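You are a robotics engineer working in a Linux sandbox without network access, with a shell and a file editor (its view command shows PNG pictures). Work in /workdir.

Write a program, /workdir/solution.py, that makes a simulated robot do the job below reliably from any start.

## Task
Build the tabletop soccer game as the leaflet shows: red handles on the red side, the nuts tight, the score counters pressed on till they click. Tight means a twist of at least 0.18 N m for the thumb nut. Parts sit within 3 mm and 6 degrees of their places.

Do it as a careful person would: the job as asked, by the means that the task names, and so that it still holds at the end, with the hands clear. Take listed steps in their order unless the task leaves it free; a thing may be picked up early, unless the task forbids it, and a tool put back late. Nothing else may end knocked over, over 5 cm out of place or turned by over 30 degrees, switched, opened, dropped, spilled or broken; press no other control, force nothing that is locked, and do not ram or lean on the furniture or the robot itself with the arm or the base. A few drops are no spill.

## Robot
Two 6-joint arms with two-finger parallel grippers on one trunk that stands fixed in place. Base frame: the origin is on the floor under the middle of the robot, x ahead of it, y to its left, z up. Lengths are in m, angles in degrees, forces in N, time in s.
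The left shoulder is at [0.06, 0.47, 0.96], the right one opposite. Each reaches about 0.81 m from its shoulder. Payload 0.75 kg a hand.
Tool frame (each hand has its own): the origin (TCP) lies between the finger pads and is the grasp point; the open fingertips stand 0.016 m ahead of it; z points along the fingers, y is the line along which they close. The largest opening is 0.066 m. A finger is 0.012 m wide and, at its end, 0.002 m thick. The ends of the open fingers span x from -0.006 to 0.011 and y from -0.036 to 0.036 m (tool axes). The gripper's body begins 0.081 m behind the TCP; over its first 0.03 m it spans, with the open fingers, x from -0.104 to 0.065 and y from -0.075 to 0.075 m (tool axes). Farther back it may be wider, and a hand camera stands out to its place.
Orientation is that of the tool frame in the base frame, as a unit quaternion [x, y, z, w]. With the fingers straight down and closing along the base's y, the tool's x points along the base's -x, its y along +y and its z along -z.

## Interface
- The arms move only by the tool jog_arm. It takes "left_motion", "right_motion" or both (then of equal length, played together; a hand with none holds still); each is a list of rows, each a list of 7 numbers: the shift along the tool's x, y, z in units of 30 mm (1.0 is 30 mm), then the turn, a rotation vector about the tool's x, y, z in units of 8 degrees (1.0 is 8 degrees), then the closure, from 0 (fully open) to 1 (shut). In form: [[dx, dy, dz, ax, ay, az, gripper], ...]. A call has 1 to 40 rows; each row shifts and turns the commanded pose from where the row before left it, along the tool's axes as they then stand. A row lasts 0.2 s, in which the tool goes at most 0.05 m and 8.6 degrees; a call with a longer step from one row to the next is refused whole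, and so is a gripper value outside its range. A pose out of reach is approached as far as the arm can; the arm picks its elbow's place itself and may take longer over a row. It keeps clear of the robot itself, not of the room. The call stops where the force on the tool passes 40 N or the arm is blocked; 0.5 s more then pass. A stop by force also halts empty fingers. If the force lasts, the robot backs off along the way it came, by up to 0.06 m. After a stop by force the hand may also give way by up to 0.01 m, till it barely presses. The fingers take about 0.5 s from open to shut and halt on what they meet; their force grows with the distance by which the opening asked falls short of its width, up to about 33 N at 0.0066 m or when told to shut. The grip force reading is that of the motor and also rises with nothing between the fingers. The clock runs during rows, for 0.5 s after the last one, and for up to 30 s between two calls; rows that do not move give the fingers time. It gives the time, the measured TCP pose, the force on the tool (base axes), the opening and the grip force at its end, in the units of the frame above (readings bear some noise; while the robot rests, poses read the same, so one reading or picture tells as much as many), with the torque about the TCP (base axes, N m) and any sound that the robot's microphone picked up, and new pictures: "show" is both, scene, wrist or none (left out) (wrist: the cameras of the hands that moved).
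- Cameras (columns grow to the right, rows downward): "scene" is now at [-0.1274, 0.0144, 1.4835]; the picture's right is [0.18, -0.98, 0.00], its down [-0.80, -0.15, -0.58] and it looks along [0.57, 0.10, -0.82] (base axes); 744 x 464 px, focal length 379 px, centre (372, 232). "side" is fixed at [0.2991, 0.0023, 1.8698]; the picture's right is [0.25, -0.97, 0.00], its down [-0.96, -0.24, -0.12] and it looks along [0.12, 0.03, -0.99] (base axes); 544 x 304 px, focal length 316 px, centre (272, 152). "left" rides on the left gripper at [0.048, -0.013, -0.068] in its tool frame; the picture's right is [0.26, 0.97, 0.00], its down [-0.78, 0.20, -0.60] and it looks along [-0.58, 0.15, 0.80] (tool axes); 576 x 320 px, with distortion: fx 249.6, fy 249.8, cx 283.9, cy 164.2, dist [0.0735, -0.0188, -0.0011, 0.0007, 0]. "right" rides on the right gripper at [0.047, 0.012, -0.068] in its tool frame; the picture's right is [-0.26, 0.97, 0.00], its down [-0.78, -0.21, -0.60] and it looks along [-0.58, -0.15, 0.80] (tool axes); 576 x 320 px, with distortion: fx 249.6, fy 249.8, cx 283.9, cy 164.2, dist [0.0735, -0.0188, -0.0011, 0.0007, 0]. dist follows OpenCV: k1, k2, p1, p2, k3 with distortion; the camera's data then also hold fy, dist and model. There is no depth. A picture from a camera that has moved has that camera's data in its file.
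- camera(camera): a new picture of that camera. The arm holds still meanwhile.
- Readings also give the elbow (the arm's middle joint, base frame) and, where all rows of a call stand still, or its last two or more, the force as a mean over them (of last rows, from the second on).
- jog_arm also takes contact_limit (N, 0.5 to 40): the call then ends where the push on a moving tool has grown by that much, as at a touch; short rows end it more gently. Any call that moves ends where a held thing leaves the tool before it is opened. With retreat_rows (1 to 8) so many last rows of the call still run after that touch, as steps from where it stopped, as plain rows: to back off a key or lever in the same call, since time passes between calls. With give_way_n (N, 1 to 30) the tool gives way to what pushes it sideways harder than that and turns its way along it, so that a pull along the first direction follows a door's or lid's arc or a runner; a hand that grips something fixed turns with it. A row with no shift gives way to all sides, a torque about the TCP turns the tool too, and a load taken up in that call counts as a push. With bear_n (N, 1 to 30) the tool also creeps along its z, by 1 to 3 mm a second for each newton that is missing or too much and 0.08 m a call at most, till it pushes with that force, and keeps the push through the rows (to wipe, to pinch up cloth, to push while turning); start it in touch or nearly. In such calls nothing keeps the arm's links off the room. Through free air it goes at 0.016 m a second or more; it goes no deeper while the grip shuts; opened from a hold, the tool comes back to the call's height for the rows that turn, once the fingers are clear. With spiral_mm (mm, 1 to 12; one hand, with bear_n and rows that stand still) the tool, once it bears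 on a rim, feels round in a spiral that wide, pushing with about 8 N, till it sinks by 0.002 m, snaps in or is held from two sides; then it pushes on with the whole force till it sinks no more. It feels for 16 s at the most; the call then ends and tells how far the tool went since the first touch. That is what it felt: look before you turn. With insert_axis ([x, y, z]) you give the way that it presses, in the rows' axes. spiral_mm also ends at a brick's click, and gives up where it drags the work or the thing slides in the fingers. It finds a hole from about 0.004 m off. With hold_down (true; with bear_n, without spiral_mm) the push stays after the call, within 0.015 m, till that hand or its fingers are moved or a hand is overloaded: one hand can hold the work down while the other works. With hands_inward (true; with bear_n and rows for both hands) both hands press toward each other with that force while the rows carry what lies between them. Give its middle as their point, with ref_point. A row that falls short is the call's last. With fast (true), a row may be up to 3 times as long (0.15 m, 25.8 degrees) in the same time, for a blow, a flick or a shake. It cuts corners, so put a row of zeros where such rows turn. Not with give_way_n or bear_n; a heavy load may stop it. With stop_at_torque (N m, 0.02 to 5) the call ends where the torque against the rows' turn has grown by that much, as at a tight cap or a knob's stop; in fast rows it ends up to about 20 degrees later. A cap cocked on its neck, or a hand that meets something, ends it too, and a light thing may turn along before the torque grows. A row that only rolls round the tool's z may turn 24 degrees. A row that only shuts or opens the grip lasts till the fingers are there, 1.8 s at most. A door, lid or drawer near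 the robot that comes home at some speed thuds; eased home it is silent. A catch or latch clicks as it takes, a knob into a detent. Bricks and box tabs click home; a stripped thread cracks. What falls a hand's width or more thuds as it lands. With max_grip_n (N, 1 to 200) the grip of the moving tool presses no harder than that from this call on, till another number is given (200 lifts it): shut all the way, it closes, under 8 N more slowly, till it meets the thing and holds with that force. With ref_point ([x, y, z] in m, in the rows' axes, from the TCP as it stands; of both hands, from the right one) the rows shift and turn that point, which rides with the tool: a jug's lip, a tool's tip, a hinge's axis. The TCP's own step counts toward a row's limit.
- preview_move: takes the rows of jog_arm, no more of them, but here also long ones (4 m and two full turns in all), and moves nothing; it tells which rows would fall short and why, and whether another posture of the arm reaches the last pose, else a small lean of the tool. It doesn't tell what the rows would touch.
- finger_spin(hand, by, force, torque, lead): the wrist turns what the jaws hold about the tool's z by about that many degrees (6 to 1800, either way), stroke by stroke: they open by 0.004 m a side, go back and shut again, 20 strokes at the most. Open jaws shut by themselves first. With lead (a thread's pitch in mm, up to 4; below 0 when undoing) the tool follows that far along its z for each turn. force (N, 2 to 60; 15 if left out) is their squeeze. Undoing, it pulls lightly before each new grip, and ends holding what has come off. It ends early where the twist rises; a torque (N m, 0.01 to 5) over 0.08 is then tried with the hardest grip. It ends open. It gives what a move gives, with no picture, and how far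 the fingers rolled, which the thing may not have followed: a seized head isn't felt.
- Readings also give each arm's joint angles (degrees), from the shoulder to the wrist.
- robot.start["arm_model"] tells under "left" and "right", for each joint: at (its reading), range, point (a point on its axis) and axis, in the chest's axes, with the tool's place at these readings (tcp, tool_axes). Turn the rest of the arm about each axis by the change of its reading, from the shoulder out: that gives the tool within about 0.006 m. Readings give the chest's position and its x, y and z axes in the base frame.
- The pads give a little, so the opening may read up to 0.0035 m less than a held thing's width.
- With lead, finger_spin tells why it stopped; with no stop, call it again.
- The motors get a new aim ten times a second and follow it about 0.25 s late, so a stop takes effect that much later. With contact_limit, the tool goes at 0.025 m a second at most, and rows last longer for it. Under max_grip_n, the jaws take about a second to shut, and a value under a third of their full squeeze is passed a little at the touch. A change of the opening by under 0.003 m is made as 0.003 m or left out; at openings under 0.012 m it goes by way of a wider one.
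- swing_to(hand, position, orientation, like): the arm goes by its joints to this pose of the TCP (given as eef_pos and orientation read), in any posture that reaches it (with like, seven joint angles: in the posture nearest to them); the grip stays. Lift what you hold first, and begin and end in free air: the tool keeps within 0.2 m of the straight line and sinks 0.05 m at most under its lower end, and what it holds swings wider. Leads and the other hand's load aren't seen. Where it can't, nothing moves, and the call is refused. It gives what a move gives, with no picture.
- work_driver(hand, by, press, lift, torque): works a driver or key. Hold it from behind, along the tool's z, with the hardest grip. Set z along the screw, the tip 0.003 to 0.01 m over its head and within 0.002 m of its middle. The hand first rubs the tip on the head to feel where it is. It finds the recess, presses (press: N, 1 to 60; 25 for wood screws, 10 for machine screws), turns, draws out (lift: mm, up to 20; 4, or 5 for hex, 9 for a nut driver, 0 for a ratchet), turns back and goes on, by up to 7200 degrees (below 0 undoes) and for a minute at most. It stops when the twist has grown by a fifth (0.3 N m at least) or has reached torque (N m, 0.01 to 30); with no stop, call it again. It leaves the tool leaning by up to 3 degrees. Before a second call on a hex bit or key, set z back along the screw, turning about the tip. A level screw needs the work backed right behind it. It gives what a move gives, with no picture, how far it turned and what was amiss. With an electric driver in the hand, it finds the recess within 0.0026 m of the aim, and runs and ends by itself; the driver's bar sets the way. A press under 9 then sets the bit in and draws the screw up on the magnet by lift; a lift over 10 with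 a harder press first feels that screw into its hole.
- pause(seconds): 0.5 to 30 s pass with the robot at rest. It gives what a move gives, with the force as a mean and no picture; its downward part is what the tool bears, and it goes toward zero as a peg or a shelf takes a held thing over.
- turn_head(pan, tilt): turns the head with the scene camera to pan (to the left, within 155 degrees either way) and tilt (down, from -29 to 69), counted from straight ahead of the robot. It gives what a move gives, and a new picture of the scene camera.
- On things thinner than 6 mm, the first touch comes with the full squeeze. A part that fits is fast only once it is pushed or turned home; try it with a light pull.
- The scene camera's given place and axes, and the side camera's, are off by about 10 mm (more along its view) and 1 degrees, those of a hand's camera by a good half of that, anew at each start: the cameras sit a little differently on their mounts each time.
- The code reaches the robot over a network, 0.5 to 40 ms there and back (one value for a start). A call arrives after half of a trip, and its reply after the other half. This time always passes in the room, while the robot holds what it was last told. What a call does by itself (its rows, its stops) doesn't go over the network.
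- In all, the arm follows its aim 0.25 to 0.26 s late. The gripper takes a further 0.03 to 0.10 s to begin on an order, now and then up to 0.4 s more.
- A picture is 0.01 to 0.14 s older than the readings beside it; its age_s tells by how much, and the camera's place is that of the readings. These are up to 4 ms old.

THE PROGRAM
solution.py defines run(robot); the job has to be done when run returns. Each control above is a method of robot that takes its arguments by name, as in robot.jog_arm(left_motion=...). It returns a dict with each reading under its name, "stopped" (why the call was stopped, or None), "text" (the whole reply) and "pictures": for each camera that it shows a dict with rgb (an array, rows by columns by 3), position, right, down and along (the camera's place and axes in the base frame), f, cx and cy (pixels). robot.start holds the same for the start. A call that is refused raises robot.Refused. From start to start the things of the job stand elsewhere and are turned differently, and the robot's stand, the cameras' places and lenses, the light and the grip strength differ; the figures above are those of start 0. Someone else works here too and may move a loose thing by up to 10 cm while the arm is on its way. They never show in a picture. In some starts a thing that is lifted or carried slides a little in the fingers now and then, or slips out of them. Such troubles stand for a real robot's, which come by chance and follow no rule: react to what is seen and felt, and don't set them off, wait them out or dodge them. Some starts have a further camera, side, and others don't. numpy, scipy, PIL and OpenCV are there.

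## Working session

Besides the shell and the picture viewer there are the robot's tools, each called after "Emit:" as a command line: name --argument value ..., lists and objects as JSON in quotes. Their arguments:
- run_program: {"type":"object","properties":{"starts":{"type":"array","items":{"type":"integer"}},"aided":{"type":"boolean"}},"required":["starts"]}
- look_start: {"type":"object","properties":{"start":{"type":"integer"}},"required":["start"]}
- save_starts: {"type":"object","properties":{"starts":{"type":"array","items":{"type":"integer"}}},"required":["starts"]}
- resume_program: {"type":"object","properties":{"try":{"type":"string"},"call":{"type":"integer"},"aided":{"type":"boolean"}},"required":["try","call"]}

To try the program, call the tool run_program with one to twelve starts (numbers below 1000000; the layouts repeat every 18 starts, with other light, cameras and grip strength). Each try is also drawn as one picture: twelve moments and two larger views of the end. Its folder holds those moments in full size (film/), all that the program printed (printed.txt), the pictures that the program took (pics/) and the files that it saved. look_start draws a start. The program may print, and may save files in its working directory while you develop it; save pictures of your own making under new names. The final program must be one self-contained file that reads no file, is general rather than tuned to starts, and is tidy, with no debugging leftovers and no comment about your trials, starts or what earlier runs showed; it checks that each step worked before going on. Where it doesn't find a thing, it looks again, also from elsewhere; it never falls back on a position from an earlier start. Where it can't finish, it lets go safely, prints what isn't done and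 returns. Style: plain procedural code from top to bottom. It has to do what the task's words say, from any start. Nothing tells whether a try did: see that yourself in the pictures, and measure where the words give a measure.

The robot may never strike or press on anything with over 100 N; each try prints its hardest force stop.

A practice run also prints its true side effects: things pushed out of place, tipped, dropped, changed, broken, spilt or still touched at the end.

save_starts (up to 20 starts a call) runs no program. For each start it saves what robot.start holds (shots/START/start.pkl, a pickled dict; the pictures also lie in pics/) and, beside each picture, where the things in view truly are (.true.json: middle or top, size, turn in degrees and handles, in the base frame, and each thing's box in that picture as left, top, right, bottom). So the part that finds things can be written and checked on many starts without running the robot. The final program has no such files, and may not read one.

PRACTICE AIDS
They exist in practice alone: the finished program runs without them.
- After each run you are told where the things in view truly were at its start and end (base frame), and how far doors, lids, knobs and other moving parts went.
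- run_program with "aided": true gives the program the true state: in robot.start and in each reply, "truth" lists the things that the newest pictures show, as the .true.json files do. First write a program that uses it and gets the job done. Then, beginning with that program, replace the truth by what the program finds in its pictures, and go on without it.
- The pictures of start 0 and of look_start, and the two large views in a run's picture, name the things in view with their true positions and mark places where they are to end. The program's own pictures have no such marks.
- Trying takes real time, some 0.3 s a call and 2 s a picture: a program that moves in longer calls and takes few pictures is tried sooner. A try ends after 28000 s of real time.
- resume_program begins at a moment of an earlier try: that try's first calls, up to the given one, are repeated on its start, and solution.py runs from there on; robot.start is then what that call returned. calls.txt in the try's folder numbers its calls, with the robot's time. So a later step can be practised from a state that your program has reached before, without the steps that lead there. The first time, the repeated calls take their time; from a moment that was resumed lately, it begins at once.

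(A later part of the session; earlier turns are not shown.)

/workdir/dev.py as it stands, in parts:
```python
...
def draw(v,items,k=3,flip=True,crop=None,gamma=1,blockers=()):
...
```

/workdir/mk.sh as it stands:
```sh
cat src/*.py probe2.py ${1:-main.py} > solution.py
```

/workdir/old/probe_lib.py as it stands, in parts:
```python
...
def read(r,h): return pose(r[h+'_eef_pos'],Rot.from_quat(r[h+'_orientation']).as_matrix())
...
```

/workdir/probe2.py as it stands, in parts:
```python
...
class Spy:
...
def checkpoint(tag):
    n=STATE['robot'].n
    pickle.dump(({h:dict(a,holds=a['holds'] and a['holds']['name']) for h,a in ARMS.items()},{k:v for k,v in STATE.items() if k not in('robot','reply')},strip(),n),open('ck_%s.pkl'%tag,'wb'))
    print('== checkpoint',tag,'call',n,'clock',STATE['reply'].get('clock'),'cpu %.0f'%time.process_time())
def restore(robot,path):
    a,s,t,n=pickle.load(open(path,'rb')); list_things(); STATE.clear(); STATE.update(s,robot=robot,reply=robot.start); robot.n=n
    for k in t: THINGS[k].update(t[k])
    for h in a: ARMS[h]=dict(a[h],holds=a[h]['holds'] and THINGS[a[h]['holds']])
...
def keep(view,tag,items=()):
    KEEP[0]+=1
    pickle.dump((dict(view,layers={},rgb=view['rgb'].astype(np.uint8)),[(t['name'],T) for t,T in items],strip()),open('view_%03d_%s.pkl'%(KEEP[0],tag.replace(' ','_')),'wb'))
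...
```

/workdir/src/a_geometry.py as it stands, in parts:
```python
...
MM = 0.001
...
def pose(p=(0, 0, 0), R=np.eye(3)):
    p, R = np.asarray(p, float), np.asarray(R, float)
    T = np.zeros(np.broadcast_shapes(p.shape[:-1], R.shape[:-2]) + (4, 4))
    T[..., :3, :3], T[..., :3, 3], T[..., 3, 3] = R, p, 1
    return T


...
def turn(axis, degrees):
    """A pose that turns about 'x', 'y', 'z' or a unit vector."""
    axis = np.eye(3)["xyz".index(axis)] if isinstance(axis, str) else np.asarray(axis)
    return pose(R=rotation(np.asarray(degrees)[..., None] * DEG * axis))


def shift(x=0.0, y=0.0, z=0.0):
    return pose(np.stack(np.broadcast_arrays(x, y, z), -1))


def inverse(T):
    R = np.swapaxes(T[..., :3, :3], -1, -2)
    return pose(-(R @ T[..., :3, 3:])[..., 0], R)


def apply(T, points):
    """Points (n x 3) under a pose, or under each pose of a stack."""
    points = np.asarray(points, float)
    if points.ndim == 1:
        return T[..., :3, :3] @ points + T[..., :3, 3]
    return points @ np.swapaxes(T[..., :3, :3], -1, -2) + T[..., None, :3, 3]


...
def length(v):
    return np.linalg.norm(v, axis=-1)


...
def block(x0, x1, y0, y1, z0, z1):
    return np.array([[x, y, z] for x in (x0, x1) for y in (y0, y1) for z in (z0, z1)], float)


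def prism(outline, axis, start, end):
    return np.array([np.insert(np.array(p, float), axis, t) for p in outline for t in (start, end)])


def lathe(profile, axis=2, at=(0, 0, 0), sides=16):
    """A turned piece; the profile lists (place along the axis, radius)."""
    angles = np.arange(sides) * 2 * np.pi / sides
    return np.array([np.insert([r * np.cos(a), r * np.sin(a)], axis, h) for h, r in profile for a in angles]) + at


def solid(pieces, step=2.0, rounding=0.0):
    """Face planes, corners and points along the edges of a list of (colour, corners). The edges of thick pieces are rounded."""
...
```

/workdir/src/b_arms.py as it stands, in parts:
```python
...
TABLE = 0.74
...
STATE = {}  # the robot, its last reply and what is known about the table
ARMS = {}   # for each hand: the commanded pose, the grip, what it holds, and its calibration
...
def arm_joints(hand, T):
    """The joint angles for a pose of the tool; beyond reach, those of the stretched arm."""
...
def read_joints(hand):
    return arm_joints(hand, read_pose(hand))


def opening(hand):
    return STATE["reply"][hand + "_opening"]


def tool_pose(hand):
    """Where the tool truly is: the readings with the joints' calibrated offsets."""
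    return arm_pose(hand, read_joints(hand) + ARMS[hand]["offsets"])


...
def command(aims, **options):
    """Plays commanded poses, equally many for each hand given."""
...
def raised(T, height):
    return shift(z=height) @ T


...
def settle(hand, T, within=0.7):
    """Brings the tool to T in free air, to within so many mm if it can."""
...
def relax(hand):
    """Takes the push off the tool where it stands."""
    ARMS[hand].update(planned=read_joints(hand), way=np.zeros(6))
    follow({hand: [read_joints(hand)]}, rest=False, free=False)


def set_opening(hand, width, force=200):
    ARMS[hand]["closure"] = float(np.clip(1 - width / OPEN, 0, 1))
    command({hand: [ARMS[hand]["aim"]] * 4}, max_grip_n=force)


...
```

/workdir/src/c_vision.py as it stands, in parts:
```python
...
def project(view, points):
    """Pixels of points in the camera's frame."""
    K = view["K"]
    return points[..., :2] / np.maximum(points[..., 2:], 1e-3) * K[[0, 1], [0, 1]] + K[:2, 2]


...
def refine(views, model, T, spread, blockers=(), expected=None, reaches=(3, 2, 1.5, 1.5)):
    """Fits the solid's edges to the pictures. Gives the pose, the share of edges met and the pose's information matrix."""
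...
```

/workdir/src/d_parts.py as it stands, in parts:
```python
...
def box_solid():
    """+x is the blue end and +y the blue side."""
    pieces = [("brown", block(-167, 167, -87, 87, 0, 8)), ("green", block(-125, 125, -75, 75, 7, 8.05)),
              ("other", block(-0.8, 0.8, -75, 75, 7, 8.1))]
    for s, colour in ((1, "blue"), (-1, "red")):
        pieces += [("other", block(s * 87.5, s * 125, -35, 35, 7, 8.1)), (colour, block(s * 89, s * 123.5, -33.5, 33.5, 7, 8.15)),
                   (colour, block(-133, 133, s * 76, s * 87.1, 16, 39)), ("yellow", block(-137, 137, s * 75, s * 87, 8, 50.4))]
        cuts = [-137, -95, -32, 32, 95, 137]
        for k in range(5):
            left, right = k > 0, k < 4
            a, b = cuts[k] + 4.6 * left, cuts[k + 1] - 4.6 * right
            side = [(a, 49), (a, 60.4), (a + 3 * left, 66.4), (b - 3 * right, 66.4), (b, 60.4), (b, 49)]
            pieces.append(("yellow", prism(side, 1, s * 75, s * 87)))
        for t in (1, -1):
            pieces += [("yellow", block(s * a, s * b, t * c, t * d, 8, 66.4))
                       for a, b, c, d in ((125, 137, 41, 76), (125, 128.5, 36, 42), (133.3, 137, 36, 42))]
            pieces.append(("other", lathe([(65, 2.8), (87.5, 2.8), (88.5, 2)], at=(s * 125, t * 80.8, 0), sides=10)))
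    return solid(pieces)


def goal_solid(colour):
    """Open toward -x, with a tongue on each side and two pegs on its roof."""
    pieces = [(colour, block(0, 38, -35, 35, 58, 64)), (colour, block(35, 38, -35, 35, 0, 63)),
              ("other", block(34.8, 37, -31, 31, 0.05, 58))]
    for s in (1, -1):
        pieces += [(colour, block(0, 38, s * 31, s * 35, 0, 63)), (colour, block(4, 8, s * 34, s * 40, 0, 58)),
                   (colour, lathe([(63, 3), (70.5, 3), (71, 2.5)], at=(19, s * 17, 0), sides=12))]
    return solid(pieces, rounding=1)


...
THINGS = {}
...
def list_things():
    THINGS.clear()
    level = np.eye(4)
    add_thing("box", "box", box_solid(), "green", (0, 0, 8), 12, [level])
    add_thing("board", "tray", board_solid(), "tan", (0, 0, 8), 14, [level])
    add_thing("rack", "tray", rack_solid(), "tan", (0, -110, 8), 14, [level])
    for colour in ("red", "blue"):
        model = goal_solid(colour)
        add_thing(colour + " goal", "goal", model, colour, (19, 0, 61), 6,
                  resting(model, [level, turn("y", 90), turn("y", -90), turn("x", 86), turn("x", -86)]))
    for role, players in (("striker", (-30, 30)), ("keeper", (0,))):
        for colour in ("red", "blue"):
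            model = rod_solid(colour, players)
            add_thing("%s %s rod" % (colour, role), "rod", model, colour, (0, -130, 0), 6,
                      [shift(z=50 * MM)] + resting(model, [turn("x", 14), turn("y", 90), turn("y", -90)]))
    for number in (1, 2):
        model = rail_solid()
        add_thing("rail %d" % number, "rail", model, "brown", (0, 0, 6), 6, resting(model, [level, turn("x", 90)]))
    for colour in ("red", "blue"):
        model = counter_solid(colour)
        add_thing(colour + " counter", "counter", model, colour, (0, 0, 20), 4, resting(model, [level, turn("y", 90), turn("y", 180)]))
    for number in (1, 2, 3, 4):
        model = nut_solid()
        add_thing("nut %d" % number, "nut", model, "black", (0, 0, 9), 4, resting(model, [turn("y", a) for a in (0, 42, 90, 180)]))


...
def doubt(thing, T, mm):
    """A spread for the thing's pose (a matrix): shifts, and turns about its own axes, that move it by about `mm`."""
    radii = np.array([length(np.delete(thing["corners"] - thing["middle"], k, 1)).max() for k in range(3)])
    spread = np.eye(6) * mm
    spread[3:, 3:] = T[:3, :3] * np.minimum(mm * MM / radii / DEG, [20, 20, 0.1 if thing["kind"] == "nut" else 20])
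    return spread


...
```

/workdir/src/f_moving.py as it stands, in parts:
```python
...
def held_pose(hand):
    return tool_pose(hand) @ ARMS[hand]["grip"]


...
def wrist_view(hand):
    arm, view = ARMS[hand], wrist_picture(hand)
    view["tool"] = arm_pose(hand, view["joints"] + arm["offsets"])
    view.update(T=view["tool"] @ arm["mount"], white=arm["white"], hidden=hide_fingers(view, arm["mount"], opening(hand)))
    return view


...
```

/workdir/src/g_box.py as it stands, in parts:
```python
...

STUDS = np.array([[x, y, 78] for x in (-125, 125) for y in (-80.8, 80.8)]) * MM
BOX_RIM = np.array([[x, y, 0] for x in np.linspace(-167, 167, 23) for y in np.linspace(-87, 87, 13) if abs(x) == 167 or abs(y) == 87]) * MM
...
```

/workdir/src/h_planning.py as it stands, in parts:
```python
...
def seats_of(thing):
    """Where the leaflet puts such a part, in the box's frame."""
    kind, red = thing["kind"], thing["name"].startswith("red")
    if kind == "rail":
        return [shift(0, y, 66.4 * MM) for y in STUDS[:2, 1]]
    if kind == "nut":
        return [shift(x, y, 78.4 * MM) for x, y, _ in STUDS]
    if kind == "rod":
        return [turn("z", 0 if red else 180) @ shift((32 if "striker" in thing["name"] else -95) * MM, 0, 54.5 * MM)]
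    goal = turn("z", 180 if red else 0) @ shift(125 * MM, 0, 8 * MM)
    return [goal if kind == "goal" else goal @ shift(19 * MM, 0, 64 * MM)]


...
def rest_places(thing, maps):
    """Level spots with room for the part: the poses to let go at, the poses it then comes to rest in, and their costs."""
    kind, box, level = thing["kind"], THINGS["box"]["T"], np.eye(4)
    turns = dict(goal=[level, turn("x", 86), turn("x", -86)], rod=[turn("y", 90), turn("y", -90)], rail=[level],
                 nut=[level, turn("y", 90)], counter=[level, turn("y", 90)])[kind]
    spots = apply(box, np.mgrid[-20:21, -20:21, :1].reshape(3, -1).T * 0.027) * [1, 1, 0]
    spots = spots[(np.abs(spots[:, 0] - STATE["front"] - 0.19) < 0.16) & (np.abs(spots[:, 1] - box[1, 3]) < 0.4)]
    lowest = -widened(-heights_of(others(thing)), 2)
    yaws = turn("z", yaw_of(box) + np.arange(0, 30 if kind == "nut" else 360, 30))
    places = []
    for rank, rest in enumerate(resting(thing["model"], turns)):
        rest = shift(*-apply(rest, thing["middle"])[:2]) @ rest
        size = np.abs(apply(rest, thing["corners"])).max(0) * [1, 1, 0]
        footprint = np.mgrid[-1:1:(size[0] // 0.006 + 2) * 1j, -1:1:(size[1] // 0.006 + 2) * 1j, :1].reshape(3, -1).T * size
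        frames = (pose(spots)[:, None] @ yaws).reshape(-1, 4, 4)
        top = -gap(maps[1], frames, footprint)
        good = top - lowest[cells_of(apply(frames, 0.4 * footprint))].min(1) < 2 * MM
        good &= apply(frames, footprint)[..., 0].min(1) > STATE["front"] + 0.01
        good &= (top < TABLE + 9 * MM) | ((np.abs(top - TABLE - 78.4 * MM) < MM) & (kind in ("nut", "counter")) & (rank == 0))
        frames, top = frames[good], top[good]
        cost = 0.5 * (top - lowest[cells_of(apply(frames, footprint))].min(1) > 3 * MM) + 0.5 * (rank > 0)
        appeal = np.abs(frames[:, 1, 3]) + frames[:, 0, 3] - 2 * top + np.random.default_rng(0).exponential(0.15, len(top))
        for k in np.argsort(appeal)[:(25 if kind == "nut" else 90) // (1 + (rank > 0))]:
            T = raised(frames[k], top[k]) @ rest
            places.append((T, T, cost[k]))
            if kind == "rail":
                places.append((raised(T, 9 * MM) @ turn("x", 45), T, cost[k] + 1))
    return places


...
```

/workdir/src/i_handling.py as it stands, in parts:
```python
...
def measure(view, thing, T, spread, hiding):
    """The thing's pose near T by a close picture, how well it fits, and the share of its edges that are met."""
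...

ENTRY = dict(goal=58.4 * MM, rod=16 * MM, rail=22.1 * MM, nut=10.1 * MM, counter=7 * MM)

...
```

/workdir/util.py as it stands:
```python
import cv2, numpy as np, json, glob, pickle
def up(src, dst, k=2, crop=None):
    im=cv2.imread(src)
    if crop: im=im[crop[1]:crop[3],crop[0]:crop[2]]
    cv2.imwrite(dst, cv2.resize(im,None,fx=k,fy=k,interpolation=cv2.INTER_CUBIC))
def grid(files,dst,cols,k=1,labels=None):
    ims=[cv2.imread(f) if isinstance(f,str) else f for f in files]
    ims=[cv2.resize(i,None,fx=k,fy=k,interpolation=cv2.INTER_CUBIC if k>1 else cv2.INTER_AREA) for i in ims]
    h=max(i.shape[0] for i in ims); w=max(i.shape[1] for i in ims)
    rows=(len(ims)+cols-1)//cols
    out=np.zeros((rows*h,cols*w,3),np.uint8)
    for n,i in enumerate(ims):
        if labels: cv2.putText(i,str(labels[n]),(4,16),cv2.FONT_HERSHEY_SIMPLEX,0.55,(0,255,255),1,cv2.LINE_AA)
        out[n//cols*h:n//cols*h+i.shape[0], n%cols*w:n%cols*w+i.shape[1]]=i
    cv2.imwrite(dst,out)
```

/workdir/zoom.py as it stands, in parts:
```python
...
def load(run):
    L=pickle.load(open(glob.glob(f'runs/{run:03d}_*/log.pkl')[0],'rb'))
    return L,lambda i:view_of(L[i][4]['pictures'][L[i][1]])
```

View /workdir/v/v.png

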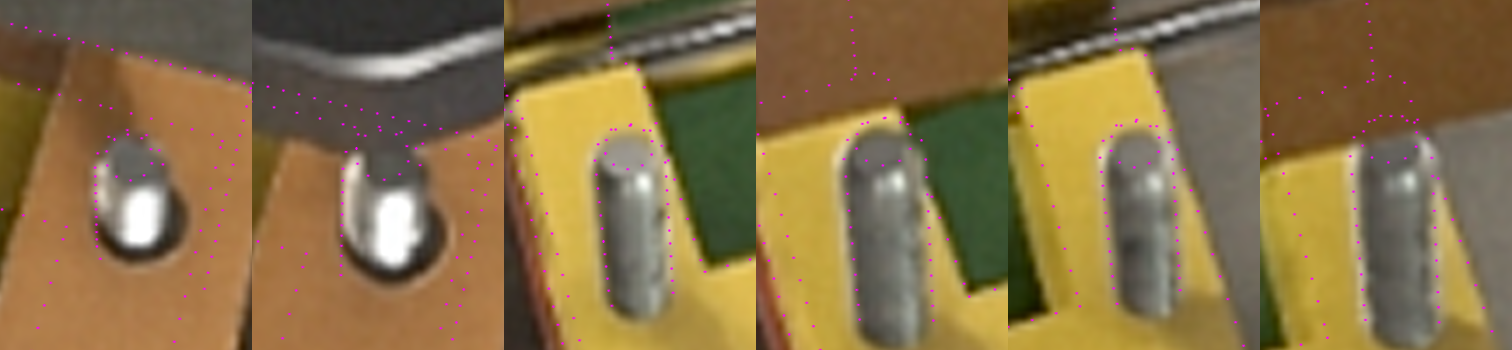

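Emit:
resume_program --try "024_start14" --call 707

```text
start 14: the program ran to its end; ended at 1270 s after 15 calls; force stops 0; side effects: mg box is still touched; mg rail1 is still touched; mg nut3 is still touched; picture: runs/025_start14/film.png
truly, at the start (base frame, m): soccer game box middle [0.445, 0.08, 0.784], turned -90.0 degrees; red keeper rod middle [0.413, 0.375, 0.787], turned -99.0 degrees; blue striker rod middle [0.43, 0.48, 0.787], turned -99.0 degrees; red striker rod middle [0.404, 0.32, 0.787], turned -99.0 degrees; blue keeper rod middle [0.421, 0.426, 0.787], turned -99.0 degrees; red goal middle [0.533, -0.221, 0.783], turned -18.0 degrees; top rail middle [0.435, -0.298, 0.762], turned 0.0 degrees; blue goal middle [0.429, -0.226, 0.783], turned 99.0 degrees; top rail middle [0.435, -0.352, 0.762], turned 0.0 degrees; red score counter middle [0.351, -0.126, 0.756], turned 101.0 degrees; thumb nut middle [0.57, -0.147, 0.755], turned -90.0 degrees; thumb nut middle [0.51, -0.147, 0.755], turned -90.0 degrees; blue score counter middle [0.291, -0.231, 0.756], turned -7.0 degrees; thumb nut middle [0.61, -0.303, 0.749], turned -121.0 degrees; thumb nut middle [0.335, -0.195, 0.755], turned -98.0 degrees; soccer parts board middle [0.435, -0.25, 0.748], turned -90.0 degrees
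truly, at the end (base frame, m): soccer game box middle [0.325, 0.09, 0.784], turned -94.0 degrees; red keeper rod middle [0.313, 0.183, 0.785], turned -94.0 degrees; blue striker rod middle [0.352, 0.117, 0.785], turned 86.0 degrees; red striker rod middle [0.307, 0.057, 0.785], turned -94.0 degrees; blue keeper rod middle [0.342, -0.01, 0.785], turned 86.0 degrees; red goal middle [0.335, 0.233, 0.786], turned -94.0 degrees; top rail middle [0.406, 0.084, 0.814], turned 86.0 degrees; blue goal middle [0.281, -0.121, 0.767], turned 109.0 degrees; top rail middle [0.244, 0.097, 0.814], turned 86.0 degrees; red score counter middle [0.351, -0.126, 0.756], turned 102.0 degrees; thumb nut middle [0.57, -0.147, 0.755], turned -90.0 degrees; thumb nut middle [0.51, -0.147, 0.755], turned -90.0 degrees; blue score counter middle [0.291, -0.231, 0.756], turned 44.0 degrees; thumb nut middle [0.61, -0.303, 0.749], turned -121.0 degrees; thumb nut middle [0.236, -0.029, 0.832], turned 49.0 degrees; soccer parts board middle [0.435, -0.25, 0.748], turned -90.0 degrees
[   0.74    1.97    4.33   -0.61    2.44 -150.16]
   [708 finger_spin] None ['fingers rolled: 86.0', 'strokes: 3']
[   0.15    4.93    0.98   -1.22    1.7  -134.59] 0.0659 [-1.1, -4.4, 0.7] [-0.09, 0.06, 0.03] 1166.7
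  nut [-0.72  4.01  4.62  2.23  0.45  0.  ] 0.6723967 0.8813559322033898
   [711 finger_spin] None ['fingers rolled: 360.0', 'strokes: 3']
[   0.12   -0.83   -4.67   -1.15    0.95 -133.21] 0.0411 [-0.8, 0.0, -0.4] [0.12, -0.11, 0.02] 1195.6
  nut [-0.9   1.53  3.89  2.56  0.15  0.  ] 0.67015517 0.8793103448275862
   [714 finger_spin] the grip shut on nothing ['fingers rolled: 52.0', 'strokes: 2', 'stopped: the grip shut on nothing']
[   2.47   -0.6   -21.25   -1.89    0.65 -121.81] 0.0214 [2.6, -0.9, 1.6] [0.05, -0.01, 0.1] 1252.0
  nut [-5.84  2.42 -1.47  9.5  10.37  0.05] 0.55407137 0.375
   [717 finger_spin] the jaws are shut, and hold nothing ['fingers rolled: 0.0', 'strokes: 0', 'stopped: the jaws are shut, and hold nothing']
[   2.43   -0.71  -21.21   -1.61    0.73 -120.96] 0.0211 [1.8, 1.9, -4.2] [0.09, -0.05, 0.09] 1255.9
  nut [-6.42  1.63 -1.86  5.37 15.17 -0.01] 0.5864776 0.3617021276595745
   [720 finger_spin] the twist at the wrist rose to the torque asked for ['fingers rolled: 0.0', 'strokes: 2', 'stopped: the twist at the wrist rose to the torque asked for']
[   1.32   -1.15  -21.02   -1.7     0.65 -121.33] 0.033 [-0.8, -2.3, -0.6] [0.11, -0.08, 0.02] 1268.8
  nut [ -9.09   4.88   3.32 -16.54 -18.54   0.18] 0.58295506 0.575
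```

```bash
cd /workdir
cat > m_x.py <<'E'
def roll_by(hand,deg,**o):
    arm=ARMS[hand]; command({hand:[arm['aim']@turn('z',a) for a in np.linspace(0,deg,int(abs(deg)/90)+2)[1:]]},**o)
    arm['planned']=arm['planned']+[0,0,0,0,0,deg]
def run(robot):
    robot=Spy(robot)
    restore(robot,'/workdir/runs/024_start14/ck_land4.pkl')
    hand='right'; arm=ARMS[hand]; t=arm['holds']; T=THINGS['box']['T']@min(seats_of(t),key=lambda s:length((THINGS['box']['T']@s-held_pose(hand))[:3,3]))
    def st(tag): r=STATE['reply']; print(tag,'j6 %.1f lag %.1f'%(read_joints(hand)[5],arm_joints(hand,arm['aim'])[5]-read_joints(hand)[5]),(tool_pose(hand)-T)[:3,3]*1000,opening(hand),r['right_grasp_force'],r['right_ft_force'],r['right_wrist_torque'])
    st('start'); roll_by(hand,150-read_joints(hand)[5]); st('first')
    P=held_pose(hand); G=pose([0,0,.0205],turn('x',180)[:3,:3])
    for k in range(7):
        relax(hand); set_opening(hand,.037); roll_by(hand,-140-read_joints(hand)[5])
        v=wrist_view(hand); P=pose(P[:3,3]); P,fit,met=measure(v,t,P,doubt(t,P,2)*[1,1,1,.1,.1,1],()); keep(v,'spin',[(t,P)]); print('nut',(P-T)[:3,3]*1000,fit,met)
        tools=pose(P[:3,3])@turn('z',np.arange(0,360,2))@G
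        tool=tools[np.abs(arm_joints(hand,tools)[:,5]+140).argmin()]
        settle(hand,tool,.8); checkpoint('stroke%d'%k); set_opening(hand,0,10); st(' shut')
        for j in range(6):
            roll_by(hand,48); st('   ')
            if abs(STATE['reply']['right_wrist_torque'][2])>.2: return
E
sh mk.sh m_x.py
```

```text
(no output)
```

Emit:
resume_program --try "024_start14" --call 707

```text
start 14: the program ran to its end; ended at 1314 s after 99 calls; force stops 0; side effects: mg nut3 is still touched; picture: runs/026_start14/film.png
truly, at the start (base frame, m): soccer game box middle [0.445, 0.08, 0.784], turned -90.0 degrees; red keeper rod middle [0.413, 0.375, 0.787], turned -99.0 degrees; blue striker rod middle [0.43, 0.48, 0.787], turned -99.0 degrees; red striker rod middle [0.404, 0.32, 0.787], turned -99.0 degrees; blue keeper rod middle [0.421, 0.426, 0.787], turned -99.0 degrees; red goal middle [0.533, -0.221, 0.783], turned -18.0 degrees; top rail middle [0.435, -0.298, 0.762], turned 0.0 degrees; blue goal middle [0.429, -0.226, 0.783], turned 99.0 degrees; top rail middle [0.435, -0.352, 0.762], turned 0.0 degrees; red score counter middle [0.351, -0.126, 0.756], turned 101.0 degrees; thumb nut middle [0.57, -0.147, 0.755], turned -90.0 degrees; thumb nut middle [0.51, -0.147, 0.755], turned -90.0 degrees; blue score counter middle [0.291, -0.231, 0.756], turned -7.0 degrees; thumb nut middle [0.61, -0.303, 0.749], turned -121.0 degrees; thumb nut middle [0.335, -0.195, 0.755], turned -98.0 degrees; soccer parts board middle [0.435, -0.25, 0.748], turned -90.0 degrees
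truly, at the end (base frame, m): soccer game box middle [0.324, 0.082, 0.784], turned -93.0 degrees; red keeper rod middle [0.309, 0.175, 0.785], turned -93.0 degrees; blue striker rod middle [0.35, 0.11, 0.785], turned 87.0 degrees; red striker rod middle [0.307, 0.049, 0.785], turned -93.0 degrees; blue keeper rod middle [0.342, -0.016, 0.785], turned 87.0 degrees; red goal middle [0.331, 0.225, 0.785], turned -93.0 degrees; top rail middle [0.405, 0.079, 0.814], turned 87.0 degrees; blue goal middle [0.28, -0.124, 0.767], turned 114.0 degrees; top rail middle [0.243, 0.087, 0.814], turned 87.0 degrees; red score counter middle [0.351, -0.126, 0.756], turned 102.0 degrees; thumb nut middle [0.57, -0.147, 0.755], turned -90.0 degrees; thumb nut middle [0.51, -0.147, 0.755], turned -90.0 degrees; blue score counter middle [0.291, -0.231, 0.756], turned 39.0 degrees; thumb nut middle [0.61, -0.303, 0.749], turned -121.0 degrees; thumb nut middle [0.237, -0.039, 0.828], turned -36.0 degrees; soccer parts board middle [0.435, -0.25, 0.748], turned -90.0 degrees
0.1, -1.0, -0.9] [-0.16, 0.14, 0.03]
    j6 50.9 lag -0.4 [-2.91 -0.53 23.32] 0.0264 7.4 [2.9, 6.2, 3.9] [-0.19, 0.12, 0.06]
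    j6 98.7 lag -0.1 [-2.91 -0.23 23.32] 0.0264 7.6 [-0.5, -0.1, 0.0] [-0.13, 0.03, 0.02]
    j6 146.7 lag -0.2 [-2.61 -0.34 23.31] 0.0264 8.5 [0.4, 1.6, -0.1] [-0.06, 0.1, 0.02]
nut [-2.84 -1.8   1.6 ] 0.7199289 0.7727272727272727
== checkpoint stroke4 call 771 clock 1243.1 cpu 3
 shut j6 -140.8 lag -0.7 [-3.58 -2.26 21.79] 0.0258 7.6 [0.2, 2.7, 0.4] [-0.11, 0.14, 0.01]
    j6 -93.5 lag -0.0 [-3.29 -1.84 21.81] 0.0258 7.7 [-0.4, -0.8, 0.0] [-0.16, 0.0, 0.07]
    j6 -45.3 lag -0.2 [-3.4  -1.94 21.82] 0.0258 7.9 [0.1, -0.5, -0.2] [0.19, -0.09, 0.07]
    j6 2.4 lag 0.1 [-3.   -2.04 21.72] 0.0258 8.2 [0.4, -0.9, -0.3] [0.07, -0.03, 0.07]
    j6 51.0 lag -0.6 [-3.69 -2.15 21.5 ] 0.0258 8.4 [-1.0, -2.1, 0.0] [0.21, -0.02, -0.02]
    j6 99.0 lag -0.5 [-4.99 -2.35 21.19] 0.0258 7.8 [-2.5, -3.3, 3.0] [0.08, 0.0, 0.04]
    j6 146.8 lag -0.3 [-5.98 -2.58 21.06] 0.0258 7.6 [-3.4, -3.6, 1.0] [0.09, -0.07, 0.06]
nut [-6.82 -2.3   1.16] 0.7111906 0.8125
== checkpoint stroke5 call 784 clock 1271.0 cpu 4
 shut j6 -140.3 lag -0.9 [-7.43 -2.15 21.42] 0.0266 7.5 [1.0, 2.4, 1.0] [-0.18, 0.11, 0.0]
    j6 -93.1 lag -0.1 [-7.13 -2.14 21.42] 0.0266 8.5 [0.1, -1.2, 0.2] [0.02, 0.07, 0.05]
    j6 -45.0 lag -0.3 [-6.63 -2.24 21.43] 0.0266 8.3 [0.2, -0.8, -0.4] [0.21, -0.06, 0.07]
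    j6 3.1 lag -0.3 [-6.22 -2.53 21.64] 0.0266 8.3 [0.1, -1.2, -0.1] [0.12, -0.08, 0.04]
    j6 51.0 lag -0.2 [-6.5  -2.75 21.61] 0.0266 8.5 [-1.2, -3.2, -0.1] [0.11, -0.12, 0.04]
    j6 99.3 lag -0.6 [-8.1  -2.66 21.09] 0.0266 8.8 [-1.3, 0.2, 0.1] [0.13, -0.03, 0.0]
    j6 147.2 lag -0.4 [-8.89 -3.18 20.97] 0.0266 8.6 [-2.6, -2.4, 0.9] [0.12, -0.05, 0.02]
nut [-9.89 -2.78  0.31] 0.68982095 0.7682926829268293
== checkpoint stroke6 call 799 clock 1301.5 cpu 4
 shut j6 -142.2 lag -1.1 [-10.46  -2.53  21.14] 0.0259 8.3 [1.1, 1.2, -0.5] [0.15, 0.07, 0.01]
    j6 -94.5 lag -0.8 [-10.96  -2.45  21.23] 0.0258 8.5 [-1.2, 1.4, -0.1] [0.06, 0.04, 0.05]
    j6 -46.8 lag -0.5 [-9.65 -2.74 20.93] 0.0258 8.2 [0.8, 0.3, -0.1] [0.0, -0.03, 0.05]
    j6 1.0 lag -0.3 [-8.74 -2.94 20.94] 0.0258 7.8 [1.0, 0.9, 0.0] [0.08, 0.01, 0.05]
    j6 49.3 lag -0.6 [-8.51 -4.05 21.02] 0.0258 8.2 [-0.3, -3.1, 0.6] [0.19, -0.09, 0.02]
    j6 97.6 lag -0.8 [-10.31  -4.24  20.92] 0.0258 7.7 [1.3, 1.3, 2.6] [-0.12, 0.12, 0.02]
    j6 145.2 lag -0.5 [-11.1   -4.37  20.49] 0.0258 8.3 [0.2, -1.1, 4.7] [-0.01, 0.05, 0.07]
```

```bash
cd /workdir && head -42 runs/026_start14/printed.txt | cut -c1-150
```

```text
start j6 126.3 lag 0.2 [ 1.11  2.67 25.47] 0.0253 26.7 [-0.1, -0.1, 13.1] [-0.24, 0.12, 0.01]
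first j6 149.8 lag 0.4 [ 0.81  2.56 25.37] 0.0253 27.3 [-0.6, -1.8, 10.7] [0.03, 0.11, 0.0]
nut [-0.2   2.28  5.04] 0.7251904 0.8048780487804879
== checkpoint stroke0 call 715 clock 1121.2 cpu 2
 shut j6 -141.2 lag 0.2 [-0.    2.95 25.66] 0.0262 7.9 [-1.2, 0.2, 0.0] [-0.19, 0.08, -0.02]
    j6 -93.4 lag 0.4 [ 0.39  2.79 25.6 ] 0.0262 8.6 [0.6, 0.9, 1.0] [0.08, 0.04, 0.03]
    j6 -45.6 lag 0.6 [ 0.5   2.48 25.49] 0.0262 8.3 [-0.1, -1.7, -0.7] [0.21, -0.1, 0.08]
    j6 2.3 lag 0.7 [ 0.41  2.08 25.49] 0.0262 8.1 [0.8, 0.4, 0.0] [0.02, -0.07, 0.08]
    j6 50.6 lag 0.4 [ 0.41  1.87 25.28] 0.0262 7.9 [1.1, 1.9, -0.9] [-0.07, 0.06, 0.05]
    j6 98.4 lag 0.6 [ 0.22  1.65 25.06] 0.0262 8.0 [1.7, 3.4, -0.4] [-0.18, 0.0, 0.1]
    j6 146.7 lag 0.3 [-0.28  1.45 24.96] 0.0262 7.9 [1.6, 2.1, 1.8] [-0.21, 0.19, -0.01]
nut [-0.81  1.12  4.14] 0.7323989 0.8170731707317073
== checkpoint stroke1 call 729 clock 1150.5 cpu 2
 shut j6 -141.2 lag -0.1 [-0.71  1.86 24.79] 0.0262 7.9 [0.6, 2.1, -1.0] [-0.09, -0.02, 0.01]
    j6 -93.4 lag 0.0 [-0.91  1.57 24.8 ] 0.0262 8.3 [-1.2, -1.4, 0.2] [0.12, -0.09, 0.04]
    j6 -45.4 lag 0.0 [-0.9   1.36 24.69] 0.0262 8.4 [2.6, 3.6, -0.6] [-0.14, 0.1, 0.05]
    j6 2.6 lag 0.1 [-0.8   1.26 24.59] 0.0262 8.1 [-0.7, -0.7, -0.9] [0.14, -0.15, 0.05]
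    j6 50.4 lag 0.3 [-0.78  1.05 24.57] 0.0262 7.8 [2.0, 1.9, 0.5] [-0.13, 0.05, 0.07]
    j6 98.7 lag -0.0 [-0.78  1.05 24.56] 0.0262 7.9 [-1.1, -1.4, 0.4] [0.01, 0.01, 0.0]
    j6 146.9 lag -0.2 [-1.3   1.36 24.38] 0.0261 8.4 [1.4, 2.6, 1.0] [-0.11, 0.13, 0.02]
nut [-1.77  0.31  3.7 ] 0.7260572 0.7674418604651163
== checkpoint stroke2 call 744 clock 1182.6 cpu 2
 shut j6 -141.1 lag -0.4 [-1.73  0.88 22.31] 0.0261 8.0 [-0.1, 2.5, -0.9] [-0.03, 0.04, -0.02]
    j6 -93.7 lag 0.2 [-2.1   0.35 22.58] 0.0261 8.2 [2.3, 4.3, -0.6] [-0.15, -0.02, 0.04]
    j6 -45.3 lag -0.2 [-1.9   0.05 22.38] 0.0261 8.0 [1.1, 1.4, 0.3] [0.02, 0.12, 0.0]
    j6 2.6 lag -0.1 [-1.6  -0.02 22.3 ] 0.0261 8.2 [3.0, 6.2, 2.3] [-0.19, 0.12, 0.01]
    j6 50.9 lag -0.4 [-1.9  -0.13 22.19] 0.0261 7.9 [-1.0, -2.6, 0.6] [0.14, -0.04, -0.01]
    j6 99.1 lag -0.6 [-1.88 -0.55 22.07] 0.0261 8.3 [0.0, -1.0, 0.4] [0.13, 0.0, -0.03]
    j6 146.8 lag -0.3 [-2.19 -0.64 21.98] 0.0261 8.5 [-0.7, -0.6, -0.3] [0.13, -0.02, 0.03]
nut [-2.78 -1.2   2.23] 0.73759145 0.7530864197530864
== checkpoint stroke3 call 759 clock 1214.9 cpu 3
 shut j6 -140.9 lag -0.6 [-1.42  0.1  23.85] 0.0264 8.1 [2.4, 2.3, 0.9] [-0.21, -0.03, 0.03]
    j6 -93.5 lag 0.1 [-1.7  -0.62 23.83] 0.0264 8.1 [0.4, -3.1, 0.6] [0.19, -0.09, 0.03]
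    j6 -45.2 lag -0.3 [-2.1  -0.91 23.74] 0.0264 7.7 [1.0, -0.1, 0.5] [-0.14, 0.11, 0.01]
    j6 2.7 lag -0.2 [-2.6  -0.93 23.52] 0.0264 8.4 [0.1, -1.0, -0.9] [-0.16, 0.14, 0.03]
    j6 50.9 lag -0.4 [-2.91 -0.53 23.32] 0.0264 7.4 [2.9, 6.2, 3.9] [-0.19, 0.12, 0.06]
    j6 98.7 lag -0.1 [-2.91 -0.23 23.32] 0.0264 7.6 [-0.5, -0.1, 0.0] [-0.13, 0.03, 0.02]
    j6 146.7 lag -0.2 [-2.61 -0.34 23.31] 0.0264 8.5 [0.4, 1.6, -0.1] [-0.06, 0.1, 0.02]
nut [-2.84 -1.8   1.6 ] 0.7199289 0.7727272727272727
== checkpoint stroke4 call 771 clock 1243.1 cpu 3
 shut j6 -140.8 lag -0.7 [-3.58 -2.26 21.79] 0.0258 7.6 [0.2, 2.7, 0.4] [-0.11, 0.14, 0.01]
    j6 -93.5 lag -0.0 [-3.29 -1.84 21.81] 0.0258 7.7 [-0.4, -0.8, 0.0] [-0.16, 0.0, 0.07]
```

```bash
cd /workdir && cat > m_x.py <<'E'
def roll_by(hand,deg,**o):
    arm=ARMS[hand]; command({hand:[arm['aim']@turn('z',a) for a in np.linspace(0,deg,int(abs(deg)/90)+2)[1:]]},**o)
    arm['planned']=arm['planned']+[0,0,0,0,0,deg]
def run(robot):
    robot=Spy(robot)
    restore(robot,'/workdir/runs/026_start14/ck_stroke6.pkl')
    hand='right'; arm=ARMS[hand]; t=arm['holds']; T=THINGS['box']['T']@min(seats_of(t),key=lambda s:length((THINGS['box']['T']@s-held_pose(hand))[:3,3]))
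    def st(): r=STATE['reply']; return '%.1f/%.2f'%(arm_joints(hand,arm['aim'])[5]-read_joints(hand)[5],r['right_wrist_torque'][2])
    G=pose([0,0,.0205],turn('x',180)[:3,:3]); P=tool_pose(hand)@inverse(G)
    for k,f in enumerate((8,8,12,16,22,200)):
        set_opening(hand,0,f); out=[st()]; p0=tool_pose(hand)
        for j in range(14):
            roll_by(hand,20 if k<2 else 8); out.append(st())
        r=STATE['reply']; print(f,r['right_grasp_force'],opening(hand),*out,(tool_pose(hand)-p0)[:3,3]*1000)
        relax(hand); set_opening(hand,.037); roll_by(hand,-140-read_joints(hand)[5])
        v=wrist_view(hand); P=pose(P[:3,3]); P,fit,met=measure(v,t,P,doubt(t,P,2)*[1,1,1,.1,.1,1],()); print('nut',(P-T)[:3,3]*1000,fit,met)
        tools=pose(P[:3,3])@turn('z',np.arange(0,360,2))@G
        tool=tools[np.abs(arm_joints(hand,tools)[:,5]+140).argmin()]
        settle(hand,tool,.8); checkpoint('stroke%d'%k)
E
sh mk.sh m_x.py
```

```text
(no output)
```

Emit:
resume_program --try "026_start14" --call 799

```text
start 14: the program crashed; ended at 1401 s after 74 calls; force stops 0; side effects: none; picture: runs/027_start14/film.png
truly, at the start (base frame, m): soccer game box middle [0.445, 0.08, 0.784], turned -90.0 degrees; red keeper rod middle [0.413, 0.375, 0.787], turned -99.0 degrees; blue striker rod middle [0.43, 0.48, 0.787], turned -99.0 degrees; red striker rod middle [0.404, 0.32, 0.787], turned -99.0 degrees; blue keeper rod middle [0.421, 0.426, 0.787], turned -99.0 degrees; red goal middle [0.533, -0.221, 0.783], turned -18.0 degrees; top rail middle [0.435, -0.298, 0.762], turned 0.0 degrees; blue goal middle [0.429, -0.226, 0.783], turned 99.0 degrees; top rail middle [0.435, -0.352, 0.762], turned 0.0 degrees; red score counter middle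 [0.351, -0.126, 0.756], turned 101.0 degrees; thumb nut middle [0.57, -0.147, 0.755], turned -90.0 degrees; thumb nut middle [0.51, -0.147, 0.755], turned -90.0 degrees; blue score counter middle [0.291, -0.231, 0.756], turned -7.0 degrees; thumb nut middle [0.61, -0.303, 0.749], turned -121.0 degrees; thumb nut middle [0.335, -0.195, 0.755], turned -98.0 degrees; soccer parts board middle [0.435, -0.25, 0.748], turned -90.0 degrees
truly, at the end (base frame, m): soccer game box middle [0.317, 0.086, 0.784], turned -96.0 degrees; red keeper rod middle [0.307, 0.18, 0.785], turned -96.0 degrees; blue striker rod middle [0.344, 0.113, 0.785], turned 84.0 degrees; red striker rod middle [0.306, 0.053, 0.785], turned -95.0 degrees; blue keeper rod middle [0.33, -0.013, 0.785], turned 84.0 degrees; red goal middle [0.331, 0.229, 0.785], turned -96.0 degrees; top rail middle [0.397, 0.079, 0.814], turned 84.0 degrees; blue goal middle [0.279, -0.125, 0.767], turned 115.0 degrees; top rail middle [0.236, 0.095, 0.814], turned 84.0 degrees; red score counter middle [0.351, -0.126, 0.756], turned 102.0 degrees; thumb nut middle [0.57, -0.147, 0.755], turned -90.0 degrees; thumb nut middle [0.51, -0.147, 0.755], turned -90.0 degrees; blue score counter middle [0.291, -0.231, 0.756], turned 39.0 degrees; thumb nut middle [0.61, -0.303, 0.749], turned -121.0 degrees; thumb nut middle [0.224, -0.031, 0.827], turned 179.0 degrees; soccer parts board middle [0.435, -0.25, 0.748], turned -90.0 degrees
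8 6.8 0.0258 -0.9/-0.01 -0.7/0.04 -0.5/0.06 -0.5/0.05 -0.5/0.07 -0.4/0.06 -0.2/0.05 -0.4/0.08 -0.8/0.03 -0.8/0.01 -0.6/0.02 -0.9/0.02 -0.9/0.03 -0.8/0.01 -0.9/0.05 [-0.23 -2.11 -0.44]
nut [-11.55  -4.06  -0.24] 0.69842166 0.75
== checkpoint stroke0 call 820 clock 1334.0 cpu 1
8 7.8 0.0266 -1.1/-0.01 -0.5/0.04 -0.9/0.02 -0.7/0.07 -0.7/0.06 -0.5/0.03 -0.5/0.07 -0.5/0.01 -0.7/0.14 -0.3/0.12 -0.6/0.09 -0.5/0.18 -0.1/0.13 -0.5/0.10 -0.2/0.20 [ 0.08 -0.   -0.18]
nut [-12.63  -4.45  -0.6 ] 0.67086536 0.7093023255813954
== checkpoint stroke1 call 841 clock 1365.7 cpu 2
12 12.2 0.0264 -1.3/0.05 -0.1/0.21 -0.2/0.23 -0.3/0.11 -0.3/0.15 0.1/0.24 -0.4/0.16 -0.4/0.14 -0.2/0.21 0.1/0.20 -0.4/0.14 -0.6/0.12 0.1/0.25 -0.2/0.19 -0.2/0.12 [1.09 0.82 1.03]
nut [-12.69  -4.88  -0.98] 0.70007515 0.7553191489361702
== checkpoint stroke2 call 863 clock 1390.0 cpu 2
   [873 jog_arm] stopped in row 1 (right hand): the held thing left the tool; the commanded pose is now the measured one ['stopped in row 1 (right hand): the held thing left the tool; the commanded pose is now the measured one']
Traceback (most recent call last):
  File "solution.py", line 1652, in run
    roll_by(hand,20 if k<2 else 8); out.append(st())
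    ~~~~~~~^^^^^^^^^^^^^^^^^^^^^^^
  File "solution.py", line 1641, in roll_by
    arm=ARMS[hand]; command({hand:[arm['aim']@turn('z',a) for a in np.linspace(0,deg,int(abs(deg)/90)+2)[1:]]},**o)
                    ~~~~~~~^^^^^^^^^^^^^^^^^^^^^^^^^^^^^^^^^^^^^^^^^^^^^^^^^^^^^^^^^^^^^^^^^^^^^^^^^^^^^^^^^^^^^^^^
  File "solution.py", line 265, in command
    raise RuntimeError("the arm was stopped: %s" % (reply["stopped"] or "a row fell short"))
RuntimeError: the arm was stopped: stopped in row 1 (right hand): the held thing left the tool; the commanded pose is now the measured one
```

```bash
cd /workdir
python3 - <<'E'
def sub(p,a,b):
    s=open(p).read(); assert a in s,(p,a); open(p,'w').write(s.replace(a,b))
s=open('src/d_parts.py').read()
a=s.index('    pieces = [("brown", block(-167'); b=s.index('def goal_solid')
s=s[:a]+'''    pieces = [("brown", block(-167, 167, -87, 87, 0, 10)), ("green", block(-125, 125, -75, 75, 9, 10.05)),
              ("other", block(-0.8, 0.8, -75, 75, 9, 10.1))]
    for s, colour in ((1, "blue"), (-1, "red")):
        pieces += [("other", block(s * 87.5, s * 125, -35, 35, 9, 10.1)), (colour, block(s * 89, s * 123.5, -33.5, 33.5, 9, 10.15)),
                   (colour, block(-133, 133, s * 76, s * 87.1, 18, 40.5)), ("yellow", block(-137, 137, s * 75, s * 87, 10, 52))]
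        cuts = [-137, -95, -32, 32, 95, 137]
        for k in range(5):
            left, right = k > 0, k < 4
            a, b = cuts[k] + 4.6 * left, cuts[k + 1] - 4.6 * right
            side = [(a, 51), (a, 62), (a + 3 * left, 68), (b - 3 * right, 68), (b, 62), (b, 51)]
            pieces.append(("yellow", prism(side, 1, s * 75, s * 87)))
        for t in (1, -1):
            pieces += [("yellow", block(s * a, s * b, t * c, t * d, 10, 68))
                       for a, b, c, d in ((125, 137, 41, 76), (125, 128.6, 36, 42), (133.4, 137, 36, 42))]
            pieces.append(("other", lathe([(67, 2.9), (87.6, 2.9), (89, 2.1)], at=(s * 125, t * 81, 0), sides=12)))
    return solid(pieces)


'''+s[b:]
s=s.replace('"green", (0, 0, 8), 12','"green", (0, 0, 10), 12')
open('src/d_parts.py','w').write(s)
sub('src/g_box.py','[[x, y, 78] for x in (-125, 125) for y in (-80.8, 80.8)]','[[x, y, 80] for x in (-125, 125) for y in (-81, 81)]')
sub('src/h_planning.py','66.4 * MM','68 * MM'); sub('src/h_planning.py','shift(x, y, 78.4 * MM)','shift(x, y, 80 * MM)'); sub('src/h_planning.py','54.5 * MM','56 * MM')
sub('src/h_planning.py','shift(125 * MM, 0, 8 * MM)','shift(125 * MM, 0, 10 * MM)'); sub('src/h_planning.py','TABLE + 9 * MM) | ((np.abs(top - TABLE - 78.4 * MM)','TABLE + 11 * MM) | ((np.abs(top - TABLE - 80 * MM)')
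sub('src/i_handling.py','goal=58.4 * MM, rod=16 * MM, rail=22.1 * MM, nut=10.1 * MM','goal=58 * MM, rod=16 * MM, rail=21 * MM, nut=9 * MM')
E
cat > t.py <<'E'
from dev import *
list_things()
def marks_near(model,point,radius):
    k=length(model['p']-point)<radius
    return dict(model,**{key:model[key][k] for key in('p','tangent','n1','n2','radius')})
ims=[]; box=THINGS['box']
for f in sorted(glob.glob('runs/024*/view_*line*'))+sorted(glob.glob('runs/023*/view_*line*')):
    v,items,st=pickle.load(open(f,'rb')); v['rgb']=v['rgb'].astype(np.float32)
    hid=[(THINGS[n]['model'],t['T']) for n,t in st.items() if t['fitted']]+[(THINGS[items[0][0]]['model'],items[0][1])]
    B0=raised(items[1][1],-.0016); B,fit,met=measure(v,box,B0,np.diag([2,2,1.5,.3,.3,.6]),hid)
    k=length(apply(B,STUDS)-v['tool'][:3,3]).argmin(); top=STUDS[k]+[0,0,.009]
    m=marks_near(box['model'],top,.009)
    B2,met2,inf=refine([v],m,B,np.diag([1,1,.01,.001,.001,.001]),hid,reaches=(3,2,1.5))
    print(fit,met,(apply(B,top)-apply(B0,top))*1000,(apply(B2,top)-apply(B,top))*1000,met2,np.sqrt(np.diag(np.linalg.inv(inf)))[:2])
    u=np.array([575,319])-project(v,apply(inverse(v['T'])@B,top-[0,0,.004])).round()
    ims.append(draw(v,[(m,B2)],7,gamma=.8,crop=(u[0]-18,u[1]-22,u[0]+18,u[1]+22),blockers=hid))
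grid(ims,'v/v.png',6)
E
python3 t.py
```

```text
0.76548666 0.8948863636363636 [ 0.09 -0.02 -0.02] [ 0.09  0.09 -0.  ] 0.84 [0.27 0.39]
0.77418524 0.9102167182662538 [-0.24  0.35  0.34] [-0.33 -0.02  0.  ] 0.6 [0.27 0.4 ]
0.7214509 0.8854625550660793 [ 0.04 -0.04  0.08] [0.01 0.05 0.  ] 0.9090909090909091 [0.35 0.37]
0.7208392 0.8869565217391304 [-0.01  0.01  0.07] [-0.08 -0.07 -0.  ] 0.7916666666666666 [0.21 0.34]
0.71487737 0.8418079096045198 [-0.04  0.03 -0.18] [0.29 0.02 0.  ] 0.8695652173913043 [0.23 0.36]
0.72462434 0.7909604519774012 [ 0.03 -0.03 -0.14] [-0.66 -0.01 -0.  ] 0.6428571428571429 [0.29 0.56]
```

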